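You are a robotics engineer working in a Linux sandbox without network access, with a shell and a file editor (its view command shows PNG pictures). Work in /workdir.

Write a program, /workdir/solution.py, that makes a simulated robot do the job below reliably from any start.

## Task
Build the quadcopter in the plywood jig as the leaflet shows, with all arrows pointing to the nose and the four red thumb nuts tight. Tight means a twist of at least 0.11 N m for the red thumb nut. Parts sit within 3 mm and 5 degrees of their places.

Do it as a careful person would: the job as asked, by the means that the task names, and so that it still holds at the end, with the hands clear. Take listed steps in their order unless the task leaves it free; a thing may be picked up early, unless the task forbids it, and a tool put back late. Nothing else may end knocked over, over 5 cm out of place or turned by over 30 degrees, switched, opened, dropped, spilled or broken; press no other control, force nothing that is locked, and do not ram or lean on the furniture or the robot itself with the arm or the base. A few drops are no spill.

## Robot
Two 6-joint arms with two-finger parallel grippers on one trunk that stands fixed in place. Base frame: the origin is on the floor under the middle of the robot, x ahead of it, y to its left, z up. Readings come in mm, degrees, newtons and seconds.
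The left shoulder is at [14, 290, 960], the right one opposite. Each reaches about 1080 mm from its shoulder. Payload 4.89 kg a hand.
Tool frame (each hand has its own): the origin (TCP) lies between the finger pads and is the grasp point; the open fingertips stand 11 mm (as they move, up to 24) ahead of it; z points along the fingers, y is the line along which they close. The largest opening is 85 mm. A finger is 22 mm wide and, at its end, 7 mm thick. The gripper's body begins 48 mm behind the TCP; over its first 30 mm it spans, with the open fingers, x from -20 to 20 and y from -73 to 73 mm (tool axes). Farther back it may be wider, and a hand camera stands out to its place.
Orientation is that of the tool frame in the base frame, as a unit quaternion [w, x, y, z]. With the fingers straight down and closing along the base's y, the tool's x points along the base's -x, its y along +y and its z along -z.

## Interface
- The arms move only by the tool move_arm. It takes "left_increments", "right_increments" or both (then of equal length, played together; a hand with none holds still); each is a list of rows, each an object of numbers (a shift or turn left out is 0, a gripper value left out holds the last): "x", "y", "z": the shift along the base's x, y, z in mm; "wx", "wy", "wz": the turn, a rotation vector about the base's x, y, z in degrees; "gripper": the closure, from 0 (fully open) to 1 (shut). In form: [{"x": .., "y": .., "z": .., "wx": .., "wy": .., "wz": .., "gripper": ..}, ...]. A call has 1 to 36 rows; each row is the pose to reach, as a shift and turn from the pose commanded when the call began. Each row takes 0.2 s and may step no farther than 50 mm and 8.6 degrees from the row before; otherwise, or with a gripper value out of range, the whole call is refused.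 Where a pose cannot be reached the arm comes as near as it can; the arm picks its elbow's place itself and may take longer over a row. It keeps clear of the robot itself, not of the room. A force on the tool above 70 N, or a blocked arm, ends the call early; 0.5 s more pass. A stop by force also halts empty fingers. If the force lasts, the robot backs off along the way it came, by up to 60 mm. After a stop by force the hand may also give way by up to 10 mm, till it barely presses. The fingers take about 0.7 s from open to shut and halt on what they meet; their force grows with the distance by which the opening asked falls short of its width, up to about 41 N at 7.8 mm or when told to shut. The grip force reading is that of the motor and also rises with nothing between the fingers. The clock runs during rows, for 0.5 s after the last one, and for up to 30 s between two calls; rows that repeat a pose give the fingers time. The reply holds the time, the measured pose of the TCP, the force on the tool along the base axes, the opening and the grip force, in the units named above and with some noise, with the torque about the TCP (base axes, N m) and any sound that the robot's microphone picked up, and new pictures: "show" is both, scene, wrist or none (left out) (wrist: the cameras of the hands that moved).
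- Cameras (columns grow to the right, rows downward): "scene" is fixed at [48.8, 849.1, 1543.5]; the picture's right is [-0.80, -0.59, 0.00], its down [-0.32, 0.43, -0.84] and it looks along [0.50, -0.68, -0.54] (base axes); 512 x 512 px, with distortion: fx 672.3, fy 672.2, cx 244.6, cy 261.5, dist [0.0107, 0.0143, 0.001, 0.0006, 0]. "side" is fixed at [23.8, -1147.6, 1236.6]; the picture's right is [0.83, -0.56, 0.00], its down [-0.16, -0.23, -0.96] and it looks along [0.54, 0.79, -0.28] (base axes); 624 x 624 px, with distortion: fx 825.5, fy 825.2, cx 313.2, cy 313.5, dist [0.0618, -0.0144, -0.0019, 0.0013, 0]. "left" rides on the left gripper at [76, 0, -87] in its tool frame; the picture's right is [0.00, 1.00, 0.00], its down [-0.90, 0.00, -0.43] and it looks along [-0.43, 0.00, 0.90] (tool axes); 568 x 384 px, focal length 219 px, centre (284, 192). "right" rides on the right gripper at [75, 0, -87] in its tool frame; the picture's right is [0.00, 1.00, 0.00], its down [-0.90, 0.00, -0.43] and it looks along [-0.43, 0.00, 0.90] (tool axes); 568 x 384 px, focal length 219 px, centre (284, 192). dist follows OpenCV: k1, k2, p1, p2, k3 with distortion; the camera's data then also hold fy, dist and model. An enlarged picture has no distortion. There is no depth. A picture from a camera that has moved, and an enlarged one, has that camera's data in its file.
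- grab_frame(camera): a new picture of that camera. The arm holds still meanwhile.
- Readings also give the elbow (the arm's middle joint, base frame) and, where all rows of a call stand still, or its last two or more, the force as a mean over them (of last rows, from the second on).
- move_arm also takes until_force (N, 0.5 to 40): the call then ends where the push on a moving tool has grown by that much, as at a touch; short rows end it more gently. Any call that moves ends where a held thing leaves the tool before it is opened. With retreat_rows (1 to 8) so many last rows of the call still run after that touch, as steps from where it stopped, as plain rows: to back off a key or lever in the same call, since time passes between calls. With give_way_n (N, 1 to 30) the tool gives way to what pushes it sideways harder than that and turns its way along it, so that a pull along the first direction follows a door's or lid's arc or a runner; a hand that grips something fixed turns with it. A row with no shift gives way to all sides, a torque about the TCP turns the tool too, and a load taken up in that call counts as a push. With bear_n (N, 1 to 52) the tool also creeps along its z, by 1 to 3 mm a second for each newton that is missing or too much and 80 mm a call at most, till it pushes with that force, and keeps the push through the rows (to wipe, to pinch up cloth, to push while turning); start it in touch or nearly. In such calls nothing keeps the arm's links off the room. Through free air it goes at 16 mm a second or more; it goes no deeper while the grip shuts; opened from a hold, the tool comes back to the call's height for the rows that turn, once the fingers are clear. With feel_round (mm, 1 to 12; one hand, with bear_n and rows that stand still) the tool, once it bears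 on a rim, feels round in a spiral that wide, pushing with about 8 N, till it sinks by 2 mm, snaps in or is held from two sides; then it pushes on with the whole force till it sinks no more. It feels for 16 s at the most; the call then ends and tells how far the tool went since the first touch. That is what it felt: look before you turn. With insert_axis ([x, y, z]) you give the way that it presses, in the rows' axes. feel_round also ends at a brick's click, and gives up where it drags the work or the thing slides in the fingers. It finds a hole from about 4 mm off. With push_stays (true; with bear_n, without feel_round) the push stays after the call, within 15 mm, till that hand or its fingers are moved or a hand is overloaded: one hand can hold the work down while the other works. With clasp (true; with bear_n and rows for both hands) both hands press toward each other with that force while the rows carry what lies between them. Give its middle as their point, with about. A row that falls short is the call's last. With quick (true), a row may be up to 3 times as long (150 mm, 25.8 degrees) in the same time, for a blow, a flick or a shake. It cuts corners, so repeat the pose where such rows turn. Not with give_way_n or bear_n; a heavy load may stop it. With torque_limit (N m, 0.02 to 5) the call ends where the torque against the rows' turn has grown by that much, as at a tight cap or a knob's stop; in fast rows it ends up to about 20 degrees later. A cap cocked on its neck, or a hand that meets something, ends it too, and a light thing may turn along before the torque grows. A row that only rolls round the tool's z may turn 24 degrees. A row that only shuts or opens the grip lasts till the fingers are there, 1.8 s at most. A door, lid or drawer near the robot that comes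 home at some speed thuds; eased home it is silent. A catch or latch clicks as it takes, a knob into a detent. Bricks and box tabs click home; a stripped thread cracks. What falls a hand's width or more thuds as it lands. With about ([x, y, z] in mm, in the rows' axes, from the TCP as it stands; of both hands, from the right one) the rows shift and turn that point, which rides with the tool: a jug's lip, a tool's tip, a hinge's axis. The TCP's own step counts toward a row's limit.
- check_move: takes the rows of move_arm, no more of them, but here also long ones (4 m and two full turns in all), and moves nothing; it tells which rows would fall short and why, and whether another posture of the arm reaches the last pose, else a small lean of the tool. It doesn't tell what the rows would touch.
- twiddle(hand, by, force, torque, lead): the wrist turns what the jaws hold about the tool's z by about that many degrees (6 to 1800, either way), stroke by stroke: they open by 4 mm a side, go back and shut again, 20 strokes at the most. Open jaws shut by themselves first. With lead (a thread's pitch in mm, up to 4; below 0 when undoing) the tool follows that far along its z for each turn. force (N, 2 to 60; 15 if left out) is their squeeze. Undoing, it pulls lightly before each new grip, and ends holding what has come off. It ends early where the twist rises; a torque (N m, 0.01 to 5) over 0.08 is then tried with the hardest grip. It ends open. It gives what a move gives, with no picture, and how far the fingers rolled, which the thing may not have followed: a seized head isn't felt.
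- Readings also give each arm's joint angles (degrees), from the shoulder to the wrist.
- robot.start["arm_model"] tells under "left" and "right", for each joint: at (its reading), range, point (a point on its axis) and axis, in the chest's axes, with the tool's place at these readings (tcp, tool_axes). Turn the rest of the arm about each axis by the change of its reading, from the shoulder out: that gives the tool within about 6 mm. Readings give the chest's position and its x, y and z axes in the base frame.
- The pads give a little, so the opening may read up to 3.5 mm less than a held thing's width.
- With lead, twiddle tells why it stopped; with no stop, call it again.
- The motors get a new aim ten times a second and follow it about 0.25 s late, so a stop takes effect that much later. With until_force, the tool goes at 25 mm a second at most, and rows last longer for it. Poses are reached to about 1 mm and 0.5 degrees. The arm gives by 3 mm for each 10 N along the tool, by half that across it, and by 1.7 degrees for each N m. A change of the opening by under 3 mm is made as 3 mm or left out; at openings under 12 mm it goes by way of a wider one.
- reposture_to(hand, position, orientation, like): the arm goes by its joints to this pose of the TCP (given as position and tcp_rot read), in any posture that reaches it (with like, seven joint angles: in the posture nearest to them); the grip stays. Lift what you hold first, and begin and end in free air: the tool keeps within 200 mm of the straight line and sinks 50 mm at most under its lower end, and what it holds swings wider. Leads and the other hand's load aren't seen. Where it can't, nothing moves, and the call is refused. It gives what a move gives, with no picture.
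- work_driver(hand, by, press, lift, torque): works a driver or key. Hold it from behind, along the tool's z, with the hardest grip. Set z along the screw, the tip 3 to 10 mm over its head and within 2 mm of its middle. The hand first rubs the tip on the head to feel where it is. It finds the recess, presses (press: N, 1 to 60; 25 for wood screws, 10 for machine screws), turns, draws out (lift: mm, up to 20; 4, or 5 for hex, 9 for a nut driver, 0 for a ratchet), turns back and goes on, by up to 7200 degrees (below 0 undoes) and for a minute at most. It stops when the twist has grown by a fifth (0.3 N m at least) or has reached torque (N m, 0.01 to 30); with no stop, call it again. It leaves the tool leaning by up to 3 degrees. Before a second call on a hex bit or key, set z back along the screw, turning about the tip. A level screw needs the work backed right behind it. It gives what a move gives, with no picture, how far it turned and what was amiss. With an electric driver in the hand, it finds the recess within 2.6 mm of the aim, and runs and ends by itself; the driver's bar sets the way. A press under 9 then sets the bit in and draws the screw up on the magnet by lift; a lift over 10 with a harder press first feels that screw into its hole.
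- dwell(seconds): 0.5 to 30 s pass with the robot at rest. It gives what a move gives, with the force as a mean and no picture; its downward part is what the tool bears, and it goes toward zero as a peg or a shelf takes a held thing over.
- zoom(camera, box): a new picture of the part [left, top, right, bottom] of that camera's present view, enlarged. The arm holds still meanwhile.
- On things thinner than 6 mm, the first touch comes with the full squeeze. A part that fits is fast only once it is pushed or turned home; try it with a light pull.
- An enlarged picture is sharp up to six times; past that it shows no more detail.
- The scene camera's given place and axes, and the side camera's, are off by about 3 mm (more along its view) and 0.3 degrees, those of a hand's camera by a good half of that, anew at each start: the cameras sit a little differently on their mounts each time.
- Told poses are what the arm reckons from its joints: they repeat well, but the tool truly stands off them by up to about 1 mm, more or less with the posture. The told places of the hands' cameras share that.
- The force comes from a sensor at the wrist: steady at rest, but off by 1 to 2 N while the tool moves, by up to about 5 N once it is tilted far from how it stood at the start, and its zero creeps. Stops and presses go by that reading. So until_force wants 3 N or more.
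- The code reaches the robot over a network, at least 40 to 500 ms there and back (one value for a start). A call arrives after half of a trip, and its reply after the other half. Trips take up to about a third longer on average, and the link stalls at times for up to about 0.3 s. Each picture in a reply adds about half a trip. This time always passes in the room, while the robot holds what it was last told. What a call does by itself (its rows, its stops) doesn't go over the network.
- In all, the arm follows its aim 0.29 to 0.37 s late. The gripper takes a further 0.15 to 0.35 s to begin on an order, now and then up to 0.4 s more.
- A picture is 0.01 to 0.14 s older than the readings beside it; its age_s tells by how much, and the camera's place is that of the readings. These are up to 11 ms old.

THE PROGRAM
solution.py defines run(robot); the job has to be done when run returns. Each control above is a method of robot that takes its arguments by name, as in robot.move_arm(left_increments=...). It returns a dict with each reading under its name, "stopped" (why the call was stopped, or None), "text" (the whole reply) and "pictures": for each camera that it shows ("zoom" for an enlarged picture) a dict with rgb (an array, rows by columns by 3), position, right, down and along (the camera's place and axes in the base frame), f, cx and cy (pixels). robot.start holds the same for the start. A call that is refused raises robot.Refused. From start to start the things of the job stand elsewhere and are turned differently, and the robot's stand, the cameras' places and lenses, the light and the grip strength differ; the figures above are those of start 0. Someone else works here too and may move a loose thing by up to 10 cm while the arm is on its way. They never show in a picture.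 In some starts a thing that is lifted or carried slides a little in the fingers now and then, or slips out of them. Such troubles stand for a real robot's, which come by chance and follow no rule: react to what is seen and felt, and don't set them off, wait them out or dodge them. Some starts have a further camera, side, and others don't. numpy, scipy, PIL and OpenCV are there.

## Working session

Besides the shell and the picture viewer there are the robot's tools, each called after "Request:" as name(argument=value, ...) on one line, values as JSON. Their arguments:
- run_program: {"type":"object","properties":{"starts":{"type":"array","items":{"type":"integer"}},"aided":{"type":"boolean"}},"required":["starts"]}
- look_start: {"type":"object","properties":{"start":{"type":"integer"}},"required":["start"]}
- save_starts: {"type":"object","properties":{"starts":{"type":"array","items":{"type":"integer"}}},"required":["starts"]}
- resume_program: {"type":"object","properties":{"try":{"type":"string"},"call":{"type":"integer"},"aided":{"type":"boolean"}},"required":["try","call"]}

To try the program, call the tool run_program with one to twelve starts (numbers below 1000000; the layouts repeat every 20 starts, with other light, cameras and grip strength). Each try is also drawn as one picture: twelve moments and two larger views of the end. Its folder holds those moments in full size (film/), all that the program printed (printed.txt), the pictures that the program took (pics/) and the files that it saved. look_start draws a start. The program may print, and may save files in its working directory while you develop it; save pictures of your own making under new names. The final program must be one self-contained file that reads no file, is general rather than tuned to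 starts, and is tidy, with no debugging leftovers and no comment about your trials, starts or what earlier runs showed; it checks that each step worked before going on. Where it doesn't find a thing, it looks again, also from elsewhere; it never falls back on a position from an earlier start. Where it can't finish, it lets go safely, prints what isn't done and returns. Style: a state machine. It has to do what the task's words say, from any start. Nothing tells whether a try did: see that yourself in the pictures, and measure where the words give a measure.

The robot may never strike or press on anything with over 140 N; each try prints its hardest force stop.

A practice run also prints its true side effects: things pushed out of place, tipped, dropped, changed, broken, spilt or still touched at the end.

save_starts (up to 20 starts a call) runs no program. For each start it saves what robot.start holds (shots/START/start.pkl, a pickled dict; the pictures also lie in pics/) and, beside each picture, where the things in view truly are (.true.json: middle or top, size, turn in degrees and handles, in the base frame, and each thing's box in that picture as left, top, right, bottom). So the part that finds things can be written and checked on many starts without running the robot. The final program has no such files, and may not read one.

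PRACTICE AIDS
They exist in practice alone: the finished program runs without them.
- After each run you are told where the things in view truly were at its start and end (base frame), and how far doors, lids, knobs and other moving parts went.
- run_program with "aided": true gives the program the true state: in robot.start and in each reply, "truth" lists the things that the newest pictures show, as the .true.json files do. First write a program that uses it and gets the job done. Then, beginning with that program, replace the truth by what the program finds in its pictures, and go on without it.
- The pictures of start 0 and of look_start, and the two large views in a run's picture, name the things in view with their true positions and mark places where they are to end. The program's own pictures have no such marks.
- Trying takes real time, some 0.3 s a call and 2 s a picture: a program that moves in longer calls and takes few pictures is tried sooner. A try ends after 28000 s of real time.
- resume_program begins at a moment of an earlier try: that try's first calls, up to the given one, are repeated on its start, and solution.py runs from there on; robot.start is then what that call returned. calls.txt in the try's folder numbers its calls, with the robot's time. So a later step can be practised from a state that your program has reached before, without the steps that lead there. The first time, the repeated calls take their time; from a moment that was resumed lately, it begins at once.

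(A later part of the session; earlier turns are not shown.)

Request:
run_program(starts=[21,22,24,25,28,30,33,34,36,38], aided=true)

```text
start 21: the program ran to its end; ended at 483 s after 238 calls; force stops 0; side effects: none; picture: runs/020_start21/film.png
truly, at the start (base frame, mm): stud plate middle [854.0, -52.0, 777.0], turned 162.0 degrees; orange motor arm middle [652.0, 361.0, 767.0], turned -99.0 degrees; orange motor arm middle [792.0, 370.0, 771.0], turned -91.0 degrees; blue motor arm middle [743.0, 380.0, 771.0], turned -92.0 degrees; blue motor arm middle [873.0, 374.0, 771.0], turned -95.0 degrees; battery deck middle [863.0, -203.0, 756.0], turned -90.0 degrees; speed controller middle [691.0, -54.0, 745.0], turned -123.0 degrees; flight controller middle [726.0, -138.0, 745.0], turned -90.0 degrees; camera pod middle [617.0, -165.0, 752.0], turned -90.0 degrees; video transmitter middle [829.0, -290.0, 756.0], turned -97.0 degrees; frame spacer middle [616.0, 211.0, 755.0], turned -14.0 degrees; frame spacer middle [614.0, 103.0, 755.0], turned 128.0 degrees; frame spacer middle [725.0, -263.0, 755.0], turned -166.0 degrees; frame spacer middle [644.0, 67.0, 755.0], turned 115.0 degrees; red thumb nut middle [605.0, -16.0, 746.0], turned -101.0 degrees; red thumb nut middle [606.0, -117.0, 746.0], turned -172.0 degrees
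truly, at the end (base frame, mm): stud plate middle [785.0, 130.0, 784.0], turned -90.0 degrees; orange motor arm middle [721.0, 194.0, 778.0], turned 135.0 degrees; orange motor arm middle [721.0, 66.0, 778.0], turned -135.0 degrees; blue motor arm middle [695.0, 339.0, 755.0], turned -91.0 degrees; blue motor arm middle [849.0, 66.0, 778.0], turned -45.0 degrees; battery deck middle [863.0, -203.0, 756.0], turned -90.0 degrees; speed controller middle [691.0, -54.0, 745.0], turned -123.0 degrees; flight controller middle [726.0, -138.0, 745.0], turned -90.0 degrees; camera pod middle [617.0, -165.0, 752.0], turned -90.0 degrees; video transmitter middle [829.0, -290.0, 756.0], turned -97.0 degrees; frame spacer middle [616.0, 211.0, 755.0], turned -14.0 degrees; frame spacer middle [614.0, 103.0, 755.0], turned 128.0 degrees; frame spacer middle [725.0, -263.0, 755.0], turned -166.0 degrees; frame spacer middle [644.0, 67.0, 755.0], turned 115.0 degrees; red thumb nut middle [605.0, -16.0, 746.0], turned -101.0 degrees; red thumb nut middle [606.0, -117.0, 746.0], turned -172.0 degrees
Stopped because the blue arm could not be fitted.  Not fitted: 1 x blue arm, 1 x speed controller, 1 x flight controller, 1 x video transmitter, 1 x camera pod, 4 x spacer, 1 x battery deck, 4 x thumb nut

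start 22: the program ran to its end; ended at 591 s after 325 calls; force stops 0; side effects: none; picture: runs/020_start22/film.png
truly, at the start (base frame, mm): stud plate middle [777.0, 27.0, 776.0], turned 142.0 degrees; orange motor arm middle [700.0, 377.0, 771.0], turned -88.0 degrees; orange motor arm middle [619.0, 335.0, 761.0], turned -71.0 degrees; blue motor arm middle [820.0, 351.0, 767.0], turned -76.0 degrees; blue motor arm middle [894.0, 377.0, 771.0], turned -92.0 degrees; battery deck middle [863.0, -203.0, 756.0], turned -90.0 degrees; speed controller middle [727.0, -71.0, 745.0], turned -74.0 degrees; flight controller middle [678.0, -282.0, 744.0], turned 110.0 degrees; camera pod middle [739.0, -148.0, 752.0], turned 37.0 degrees; video transmitter middle [643.0, -197.0, 756.0], turned -45.0 degrees; frame spacer middle [655.0, -120.0, 755.0], turned -53.0 degrees; frame spacer middle [644.0, 212.0, 755.0], turned 15.0 degrees; frame spacer middle [833.0, -281.0, 755.0], turned 171.0 degrees; frame spacer middle [628.0, 91.0, 755.0], turned -97.0 degrees; red thumb nut middle [663.0, -53.0, 746.0], turned -57.0 degrees; red thumb nut middle [623.0, 142.0, 746.0], turned -27.0 degrees
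truly, at the end (base frame, mm): stud plate middle [785.0, 130.0, 784.0], turned -90.0 degrees; orange motor arm middle [721.0, 66.0, 778.0], turned -135.0 degrees; orange motor arm middle [722.0, 194.0, 778.0], turned 135.0 degrees; blue motor arm middle [850.0, 194.0, 778.0], turned 45.0 degrees; blue motor arm middle [850.0, 66.0, 778.0], turned -45.0 degrees; battery deck middle [778.0, -6.0, 757.0], turned -110.0 degrees; speed controller middle [784.0, 51.0, 757.0], turned -136.0 degrees; flight controller middle [724.0, -71.0, 744.0], turned -168.0 degrees; camera pod middle [779.0, -56.0, 757.0], turned 137.0 degrees; video transmitter middle [643.0, -196.0, 756.0], turned -45.0 degrees; frame spacer middle [650.0, -121.0, 746.0], turned -75.0 degrees; frame spacer middle [643.0, 212.0, 755.0], turned -18.0 degrees; frame spacer middle [833.0, -281.0, 755.0], turned 153.0 degrees; frame spacer middle [730.0, 167.0, 758.0], turned 46.0 degrees; red thumb nut middle [755.0, 25.0, 771.0], turned -17.0 degrees; red thumb nut middle [628.0, 142.0, 746.0], turned -44.0 degrees
The quadcopter is built and its four thumb nuts are tight.

start 24: the program ran to its end; ended at 656 s after 359 calls; force stops 0; side effects: none; picture: runs/020_start24/film.png
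truly, at the start (base frame, mm): stud plate middle [804.0, -197.0, 778.0], turned 46.0 degrees; orange motor arm middle [621.0, 303.0, 764.0], turned -63.0 degrees; orange motor arm middle [783.0, 252.0, 771.0], turned -95.0 degrees; blue motor arm middle [718.0, 256.0, 771.0], turned -93.0 degrees; blue motor arm middle [848.0, 248.0, 771.0], turned -96.0 degrees; battery deck middle [898.0, -343.0, 756.0], turned -83.0 degrees; speed controller middle [668.0, -320.0, 745.0], turned 105.0 degrees; flight controller middle [710.0, -200.0, 745.0], turned -109.0 degrees; camera pod middle [658.0, -453.0, 752.0], turned 91.0 degrees; video transmitter middle [737.0, -406.0, 756.0], turned -125.0 degrees; frame spacer middle [621.0, -14.0, 755.0], turned 61.0 degrees; frame spacer middle [618.0, 87.0, 755.0], turned 26.0 degrees; frame spacer middle [613.0, -321.0, 755.0], turned 109.0 degrees; frame spacer middle [646.0, -127.0, 755.0], turned 41.0 degrees; red thumb nut middle [773.0, -331.0, 746.0], turned 162.0 degrees; red thumb nut middle [635.0, -181.0, 746.0], turned -178.0 degrees
truly, at the end (base frame, mm): stud plate middle [786.0, -20.0, 784.0], turned -90.0 degrees; orange motor arm middle [722.0, 44.0, 778.0], turned 135.0 degrees; orange motor arm middle [721.0, -85.0, 778.0], turned -135.0 degrees; blue motor arm middle [850.0, 44.0, 778.0], turned 45.0 degrees; blue motor arm middle [850.0, -85.0, 778.0], turned -45.0 degrees; battery deck middle [898.0, -343.0, 756.0], turned -82.0 degrees; speed controller middle [705.0, -309.0, 745.0], turned 117.0 degrees; flight controller middle [712.0, -200.0, 744.0], turned -110.0 degrees; camera pod middle [658.0, -453.0, 752.0], turned 91.0 degrees; video transmitter middle [689.0, -391.0, 756.0], turned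 -106.0 degrees; frame spacer middle [621.0, -14.0, 755.0], turned 31.0 degrees; frame spacer middle [740.0, -38.0, 778.0], turned 29.0 degrees; frame spacer middle [696.0, -211.0, 764.0], turned 87.0 degrees; frame spacer middle [829.0, -8.0, 769.0], turned 95.0 degrees; red thumb nut middle [772.0, -308.0, 746.0], turned 164.0 degrees; red thumb nut middle [733.0, -18.0, 769.0], turned -124.0 degrees
The quadcopter is built and its four thumb nuts are tight.

start 25: the program ran to its end; ended at 443 s after 221 calls; force stops 0; side effects: none; picture: runs/020_start25/film.png
truly, at the start (base frame, mm): stud plate middle [857.0, -122.0, 775.0], turned 15.0 degrees; orange motor arm middle [648.0, 156.0, 766.0], turned -102.0 degrees; orange motor arm middle [807.0, 303.0, 771.0], turned -93.0 degrees; blue motor arm middle [743.0, 306.0, 771.0], turned -91.0 degrees; blue motor arm middle [873.0, 300.0, 771.0], turned -94.0 degrees; battery deck middle [863.0, -303.0, 756.0], turned -90.0 degrees; speed controller middle [741.0, -146.0, 745.0], turned -93.0 degrees; flight controller middle [661.0, -146.0, 744.0], turned 100.0 degrees; camera pod middle [736.0, -273.0, 752.0], turned 173.0 degrees; video transmitter middle [785.0, -385.0, 756.0], turned -85.0 degrees; frame spacer middle [698.0, -315.0, 755.0], turned 141.0 degrees; frame spacer middle [612.0, -105.0, 755.0], turned -80.0 degrees; frame spacer middle [641.0, -351.0, 755.0], turned 98.0 degrees; frame spacer middle [971.0, -265.0, 755.0], turned 114.0 degrees; red thumb nut middle [689.0, -252.0, 746.0], turned -34.0 degrees; red thumb nut middle [636.0, -53.0, 746.0], turned -123.0 degrees
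truly, at the end (base frame, mm): stud plate middle [785.0, 30.0, 784.0], turned -90.0 degrees; orange motor arm middle [722.0, 95.0, 778.0], turned 135.0 degrees; orange motor arm middle [722.0, -34.0, 778.0], turned -135.0 degrees; blue motor arm middle [665.0, 299.0, 764.0], turned -77.0 degrees; blue motor arm middle [850.0, 95.0, 778.0], turned 45.0 degrees; battery deck middle [863.0, -303.0, 756.0], turned -90.0 degrees; speed controller middle [741.0, -146.0, 745.0], turned -93.0 degrees; flight controller middle [661.0, -146.0, 744.0], turned 100.0 degrees; camera pod middle [736.0, -273.0, 752.0], turned 173.0 degrees; video transmitter middle [785.0, -385.0, 756.0], turned -85.0 degrees; frame spacer middle [698.0, -315.0, 755.0], turned 141.0 degrees; frame spacer middle [612.0, -105.0, 755.0], turned -80.0 degrees; frame spacer middle [641.0, -351.0, 755.0], turned 98.0 degrees; frame spacer middle [971.0, -265.0, 755.0], turned 114.0 degrees; red thumb nut middle [689.0, -252.0, 746.0], turned -34.0 degrees; red thumb nut middle [636.0, -53.0, 746.0], turned -123.0 degrees
Stopped because the blue arm could not be fitted.  Not fitted: 1 x blue arm, 1 x speed controller, 1 x flight controller, 1 x video transmitter, 1 x camera pod, 4 x spacer, 1 x battery deck, 4 x thumb nut

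start 28: the program ran to its end; ended at 526 s after 284 calls; force stops 0; side effects: none; picture: runs/020_start28/film.png
truly, at the start (base frame, mm): stud plate middle [741.0, -215.0, 776.0], turned -79.0 degrees; orange motor arm middle [632.0, 244.0, 761.0], turned -91.0 degrees; orange motor arm middle [829.0, 227.0, 771.0], turned -91.0 degrees; blue motor arm middle [765.0, 227.0, 771.0], turned -89.0 degrees; blue motor arm middle [894.0, 227.0, 771.0], turned -92.0 degrees; battery deck middle [863.0, -353.0, 756.0], turned -90.0 degrees; speed controller middle [755.0, -214.0, 745.0], turned -99.0 degrees; flight controller middle [681.0, -330.0, 745.0], turned 87.0 degrees; camera pod middle [675.0, -422.0, 752.0], turned -90.0 degrees; video transmitter middle [761.0, -438.0, 756.0], turned -90.0 degrees; frame spacer middle [618.0, -234.0, 755.0], turned -29.0 degrees; frame spacer middle [631.0, -144.0, 755.0], turned -24.0 degrees; frame spacer middle [755.0, -350.0, 755.0], turned -92.0 degrees; frame spacer middle [907.0, -436.0, 755.0], turned -9.0 degrees; red thumb nut middle [731.0, -392.0, 746.0], turned -155.0 degrees; red thumb nut middle [637.0, -100.0, 746.0], turned 59.0 degrees
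truly, at the end (base frame, mm): stud plate middle [785.0, -20.0, 784.0], turned -90.0 degrees; orange motor arm middle [721.0, 44.0, 778.0], turned 135.0 degrees; orange motor arm middle [721.0, -84.0, 778.0], turned -135.0 degrees; blue motor arm middle [787.0, 155.0, 762.0], turned -74.0 degrees; blue motor arm middle [849.0, 44.0, 778.0], turned 45.0 degrees; battery deck middle [863.0, -353.0, 756.0], turned -90.0 degrees; speed controller middle [755.0, -214.0, 745.0], turned -99.0 degrees; flight controller middle [681.0, -330.0, 745.0], turned 87.0 degrees; camera pod middle [675.0, -422.0, 752.0], turned -90.0 degrees; video transmitter middle [761.0, -438.0, 756.0], turned -90.0 degrees; frame spacer middle [618.0, -234.0, 755.0], turned -29.0 degrees; frame spacer middle [631.0, -144.0, 755.0], turned -24.0 degrees; frame spacer middle [755.0, -350.0, 755.0], turned -92.0 degrees; frame spacer middle [907.0, -436.0, 755.0], turned -9.0 degrees; red thumb nut middle [731.0, -392.0, 746.0], turned -155.0 degrees; red thumb nut middle [637.0, -100.0, 746.0], turned 59.0 degrees
Stopped because the blue arm could not be fitted.  Not fitted: 1 x blue arm, 1 x speed controller, 1 x flight controller, 1 x video transmitter, 1 x camera pod, 4 x spacer, 1 x battery deck, 4 x thumb nut

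start 30: the program ran to its end; ended at 369 s after 156 calls; force stops 0; side effects: none; picture: runs/020_start30/film.png
truly, at the start (base frame, mm): stud plate middle [745.0, -20.0, 776.0], turned -31.0 degrees; orange motor arm middle [676.0, 257.0, 769.0], turned 86.0 degrees; orange motor arm middle [829.0, 327.0, 771.0], turned -91.0 degrees; blue motor arm middle [616.0, 305.0, 761.0], turned -92.0 degrees; blue motor arm middle [894.0, 327.0, 771.0], turned -92.0 degrees; battery deck middle [887.0, -253.0, 756.0], turned -89.0 degrees; speed controller middle [710.0, -134.0, 745.0], turned 144.0 degrees; flight controller middle [616.0, -135.0, 745.0], turned -62.0 degrees; camera pod middle [749.0, -225.0, 752.0], turned -68.0 degrees; video transmitter middle [725.0, -301.0, 756.0], turned -74.0 degrees; frame spacer middle [807.0, -341.0, 755.0], turned 64.0 degrees; frame spacer middle [618.0, 101.0, 755.0], turned 145.0 degrees; frame spacer middle [784.0, -293.0, 755.0], turned 121.0 degrees; frame spacer middle [627.0, -31.0, 755.0], turned -71.0 degrees; red thumb nut middle [661.0, -256.0, 746.0], turned 130.0 degrees; red thumb nut middle [651.0, -337.0, 746.0], turned -115.0 degrees
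truly, at the end (base frame, mm): stud plate middle [785.0, 80.0, 784.0], turned -90.0 degrees; orange motor arm middle [720.0, 146.0, 801.0], turned 133.0 degrees; orange motor arm middle [720.0, 16.0, 778.0], turned -135.0 degrees; blue motor arm middle [616.0, 305.0, 761.0], turned -92.0 degrees; blue motor arm middle [894.0, 327.0, 771.0], turned -92.0 degrees; battery deck middle [887.0, -253.0, 756.0], turned -89.0 degrees; speed controller middle [710.0, -134.0, 745.0], turned 144.0 degrees; flight controller middle [616.0, -135.0, 745.0], turned -62.0 degrees; camera pod middle [749.0, -225.0, 752.0], turned -68.0 degrees; video transmitter middle [725.0, -301.0, 756.0], turned -74.0 degrees; frame spacer middle [807.0, -341.0, 755.0], turned 64.0 degrees; frame spacer middle [618.0, 101.0, 755.0], turned 145.0 degrees; frame spacer middle [784.0, -293.0, 755.0], turned 121.0 degrees; frame spacer middle [627.0, -31.0, 755.0], turned -71.0 degrees; red thumb nut middle [661.0, -256.0, 746.0], turned 130.0 degrees; red thumb nut middle [651.0, -337.0, 746.0], turned -115.0 degrees
Stopped because the blue arm could not be fitted.  Not fitted: 2 x blue arm, 1 x orange arm, 1 x speed controller, 1 x flight controller, 1 x video transmitter, 1 x camera pod, 4 x spacer, 1 x battery deck, 4 x thumb nut

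start 33: the program ran to its end; ended at 271 s after 145 calls; force stops 0; side effects: none; picture: runs/020_start33/film.png
truly, at the start (base frame, mm): stud plate middle [851.0, 143.0, 776.0], turned 89.0 degrees; orange motor arm middle [648.0, 269.0, 766.0], turned 103.0 degrees; orange motor arm middle [829.0, 327.0, 771.0], turned -91.0 degrees; blue motor arm middle [742.0, 363.0, 771.0], turned -65.0 degrees; blue motor arm middle [896.0, 281.0, 769.0], turned 87.0 degrees; battery deck middle [863.0, -253.0, 756.0], turned -90.0 degrees; speed controller middle [723.0, -139.0, 745.0], turned -45.0 degrees; flight controller middle [1000.0, -135.0, 744.0], turned 174.0 degrees; camera pod middle [752.0, -360.0, 752.0], turned 44.0 degrees; video transmitter middle [723.0, -290.0, 756.0], turned -100.0 degrees; frame spacer middle [843.0, -66.0, 755.0], turned -48.0 degrees; frame spacer middle [618.0, 90.0, 755.0], turned 178.0 degrees; frame spacer middle [630.0, -178.0, 755.0], turned 150.0 degrees; frame spacer middle [627.0, -336.0, 755.0], turned 110.0 degrees; red thumb nut middle [648.0, -73.0, 746.0], turned -20.0 degrees; red thumb nut middle [698.0, -355.0, 746.0], turned -11.0 degrees
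truly, at the end (base frame, mm): stud plate middle [785.0, 80.0, 784.0], turned -90.0 degrees; orange motor arm middle [648.0, 269.0, 766.0], turned 103.0 degrees; orange motor arm middle [829.0, 327.0, 771.0], turned -91.0 degrees; blue motor arm middle [742.0, 363.0, 771.0], turned -65.0 degrees; blue motor arm middle [896.0, 281.0, 769.0], turned 87.0 degrees; battery deck middle [863.0, -253.0, 756.0], turned -90.0 degrees; speed controller middle [723.0, -139.0, 745.0], turned -45.0 degrees; flight controller middle [1000.0, -135.0, 744.0], turned 174.0 degrees; camera pod middle [752.0, -360.0, 752.0], turned 44.0 degrees; video transmitter middle [723.0, -290.0, 756.0], turned -100.0 degrees; frame spacer middle [843.0, -66.0, 755.0], turned -48.0 degrees; frame spacer middle [618.0, 90.0, 755.0], turned 178.0 degrees; frame spacer middle [630.0, -178.0, 755.0], turned 150.0 degrees; frame spacer middle [627.0, -336.0, 755.0], turned 110.0 degrees; red thumb nut middle [648.0, -73.0, 746.0], turned -20.0 degrees; red thumb nut middle [698.0, -355.0, 746.0], turned -11.0 degrees
Stopped because the orange arm could not be fitted.  Not fitted: 2 x orange arm, 2 x blue arm, 1 x speed controller, 1 x flight controller, 1 x video transmitter, 1 x camera pod, 4 x spacer, 1 x battery deck, 4 x thumb nut

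start 34: the program ran to its end; ended at 634 s after 342 calls; force stops 0; side effects: none; picture: runs/020_start34/film.png
truly, at the start (base frame, mm): stud plate middle [824.0, -131.0, 778.0], turned -92.0 degrees; orange motor arm middle [633.0, 365.0, 761.0], turned -94.0 degrees; orange motor arm middle [829.0, 327.0, 771.0], turned -91.0 degrees; blue motor arm middle [765.0, 327.0, 771.0], turned -89.0 degrees; blue motor arm middle [894.0, 327.0, 771.0], turned -92.0 degrees; battery deck middle [894.0, -250.0, 756.0], turned -91.0 degrees; speed controller middle [735.0, -98.0, 745.0], turned -107.0 degrees; flight controller middle [635.0, -183.0, 745.0], turned -29.0 degrees; camera pod middle [748.0, -330.0, 752.0], turned -164.0 degrees; video transmitter middle [758.0, -271.0, 756.0], turned -81.0 degrees; frame spacer middle [639.0, -118.0, 755.0], turned -152.0 degrees; frame spacer middle [673.0, -82.0, 755.0], turned 114.0 degrees; frame spacer middle [614.0, -246.0, 755.0], turned -2.0 degrees; frame spacer middle [639.0, -333.0, 755.0], turned 1.0 degrees; red thumb nut middle [620.0, -81.0, 746.0], turned -171.0 degrees; red thumb nut middle [636.0, 116.0, 746.0], turned 99.0 degrees
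truly, at the end (base frame, mm): stud plate middle [785.0, 80.0, 784.0], turned -90.0 degrees; orange motor arm middle [722.0, 144.0, 778.0], turned 135.0 degrees; orange motor arm middle [721.0, 16.0, 778.0], turned -136.0 degrees; blue motor arm middle [849.0, 15.0, 778.0], turned -45.0 degrees; blue motor arm middle [849.0, 144.0, 778.0], turned 45.0 degrees; battery deck middle [790.0, 0.0, 785.0], turned -97.0 degrees; speed controller middle [754.0, -26.0, 757.0], turned -104.0 degrees; flight controller middle [636.0, -184.0, 745.0], turned -33.0 degrees; camera pod middle [741.0, -332.0, 752.0], turned -164.0 degrees; video transmitter middle [759.0, -320.0, 754.0], turned 78.0 degrees; frame spacer middle [675.0, 23.0, 758.0], turned -54.0 degrees; frame spacer middle [710.0, -26.0, 758.0], turned 23.0 degrees; frame spacer middle [752.0, -36.0, 779.0], turned -1.0 degrees; frame spacer middle [757.0, 17.0, 758.0], turned 127.0 degrees; red thumb nut middle [790.0, 29.0, 760.0], turned -8.0 degrees; red thumb nut middle [635.0, 116.0, 746.0], turned 87.0 degrees
The quadcopter is built and its four thumb nuts are tight.

start 36: the program ran to its end; ended at 422 s after 166 calls; force stops 0; side effects: none; picture: runs/020_start36/film.png
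truly, at the start (base frame, mm): stud plate middle [804.0, -163.0, 778.0], turned -144.0 degrees; orange motor arm middle [692.0, 291.0, 771.0], turned -84.0 degrees; orange motor arm middle [821.0, 300.0, 771.0], turned -87.0 degrees; blue motor arm middle [757.0, 296.0, 771.0], turned -85.0 degrees; blue motor arm middle [887.0, 304.0, 771.0], turned -88.0 degrees; battery deck middle [863.0, -303.0, 756.0], turned -90.0 degrees; speed controller middle [721.0, -204.0, 745.0], turned -70.0 degrees; flight controller middle [619.0, -32.0, 744.0], turned 123.0 degrees; camera pod middle [662.0, -307.0, 752.0], turned -154.0 degrees; video transmitter middle [781.0, -390.0, 756.0], turned 93.0 degrees; frame spacer middle [706.0, -334.0, 755.0], turned 1.0 degrees; frame spacer middle [966.0, -280.0, 755.0], turned 135.0 degrees; frame spacer middle [629.0, 93.0, 755.0], turned 174.0 degrees; frame spacer middle [617.0, 50.0, 755.0], turned -38.0 degrees; red thumb nut middle [609.0, 136.0, 746.0], turned -118.0 degrees; red thumb nut middle [645.0, -156.0, 746.0], turned 141.0 degrees
truly, at the end (base frame, mm): stud plate middle [785.0, 30.0, 784.0], turned -90.0 degrees; orange motor arm middle [719.0, -34.0, 801.0], turned -136.0 degrees; orange motor arm middle [722.0, 94.0, 778.0], turned 135.0 degrees; blue motor arm middle [757.0, 296.0, 771.0], turned -85.0 degrees; blue motor arm middle [887.0, 304.0, 771.0], turned -88.0 degrees; battery deck middle [863.0, -303.0, 756.0], turned -90.0 degrees; speed controller middle [721.0, -204.0, 745.0], turned -70.0 degrees; flight controller middle [619.0, -32.0, 744.0], turned 123.0 degrees; camera pod middle [662.0, -307.0, 752.0], turned -154.0 degrees; video transmitter middle [781.0, -390.0, 756.0], turned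 93.0 degrees; frame spacer middle [706.0, -334.0, 755.0], turned 1.0 degrees; frame spacer middle [966.0, -280.0, 755.0], turned 135.0 degrees; frame spacer middle [629.0, 93.0, 755.0], turned 174.0 degrees; frame spacer middle [617.0, 50.0, 755.0], turned -38.0 degrees; red thumb nut middle [609.0, 136.0, 746.0], turned -118.0 degrees; red thumb nut middle [645.0, -156.0, 746.0], turned 141.0 degrees
Stopped because the orange arm could not be fitted.  Not fitted: 1 x orange arm, 2 x blue arm, 1 x speed controller, 1 x flight controller, 1 x video transmitter, 1 x camera pod, 4 x spacer, 1 x battery deck, 4 x thumb nut

start 38: the program ran to its end; ended at 401 s after 229 calls; force stops 0; side effects: none; picture: runs/020_start38/film.png
truly, at the start (base frame, mm): stud plate middle [752.0, -19.0, 776.0], turned -177.0 degrees; orange motor arm middle [646.0, 280.0, 762.0], turned -71.0 degrees; orange motor arm middle [813.0, 332.0, 771.0], turned -88.0 degrees; blue motor arm middle [748.0, 329.0, 771.0], turned -86.0 degrees; blue motor arm middle [878.0, 335.0, 771.0], turned -89.0 degrees; battery deck middle [874.0, -292.0, 756.0], turned -88.0 degrees; speed controller middle [658.0, -148.0, 745.0], turned -141.0 degrees; flight controller middle [617.0, 126.0, 745.0], turned -154.0 degrees; camera pod middle [741.0, -229.0, 752.0], turned 2.0 degrees; video transmitter middle [743.0, -293.0, 756.0], turned -80.0 degrees; frame spacer middle [730.0, -163.0, 755.0], turned -68.0 degrees; frame spacer middle [631.0, -233.0, 755.0], turned 150.0 degrees; frame spacer middle [663.0, -222.0, 755.0], turned -57.0 degrees; frame spacer middle [648.0, -1.0, 755.0], turned 87.0 degrees; red thumb nut middle [887.0, -84.0, 746.0], turned -60.0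 degrees; red thumb nut middle [649.0, -87.0, 746.0], turned 85.0 degrees
truly, at the end (base frame, mm): stud plate middle [785.0, 80.0, 784.0], turned -90.0 degrees; orange motor arm middle [721.0, 144.0, 778.0], turned 135.0 degrees; orange motor arm middle [721.0, 16.0, 778.0], turned -135.0 degrees; blue motor arm middle [722.0, 265.0, 759.0], turned -6.0 degrees; blue motor arm middle [849.0, 145.0, 778.0], turned 45.0 degrees; battery deck middle [874.0, -292.0, 756.0], turned -88.0 degrees; speed controller middle [658.0, -148.0, 745.0], turned -141.0 degrees; flight controller middle [617.0, 126.0, 745.0], turned -154.0 degrees; camera pod middle [741.0, -229.0, 752.0], turned 2.0 degrees; video transmitter middle [743.0, -293.0, 756.0], turned -80.0 degrees; frame spacer middle [730.0, -163.0, 755.0], turned -68.0 degrees; frame spacer middle [631.0, -233.0, 755.0], turned 150.0 degrees; frame spacer middle [663.0, -222.0, 755.0], turned -57.0 degrees; frame spacer middle [648.0, -1.0, 755.0], turned 87.0 degrees; red thumb nut middle [887.0, -84.0, 746.0], turned -60.0 degrees; red thumb nut middle [649.0, -87.0, 746.0], turned 85.0 degrees
Stopped because the blue arm could not be fitted.  Not fitted: 1 x blue arm, 1 x speed controller, 1 x flight controller, 1 x video transmitter, 1 x camera pod, 4 x spacer, 1 x battery deck, 4 x thumb nut
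```

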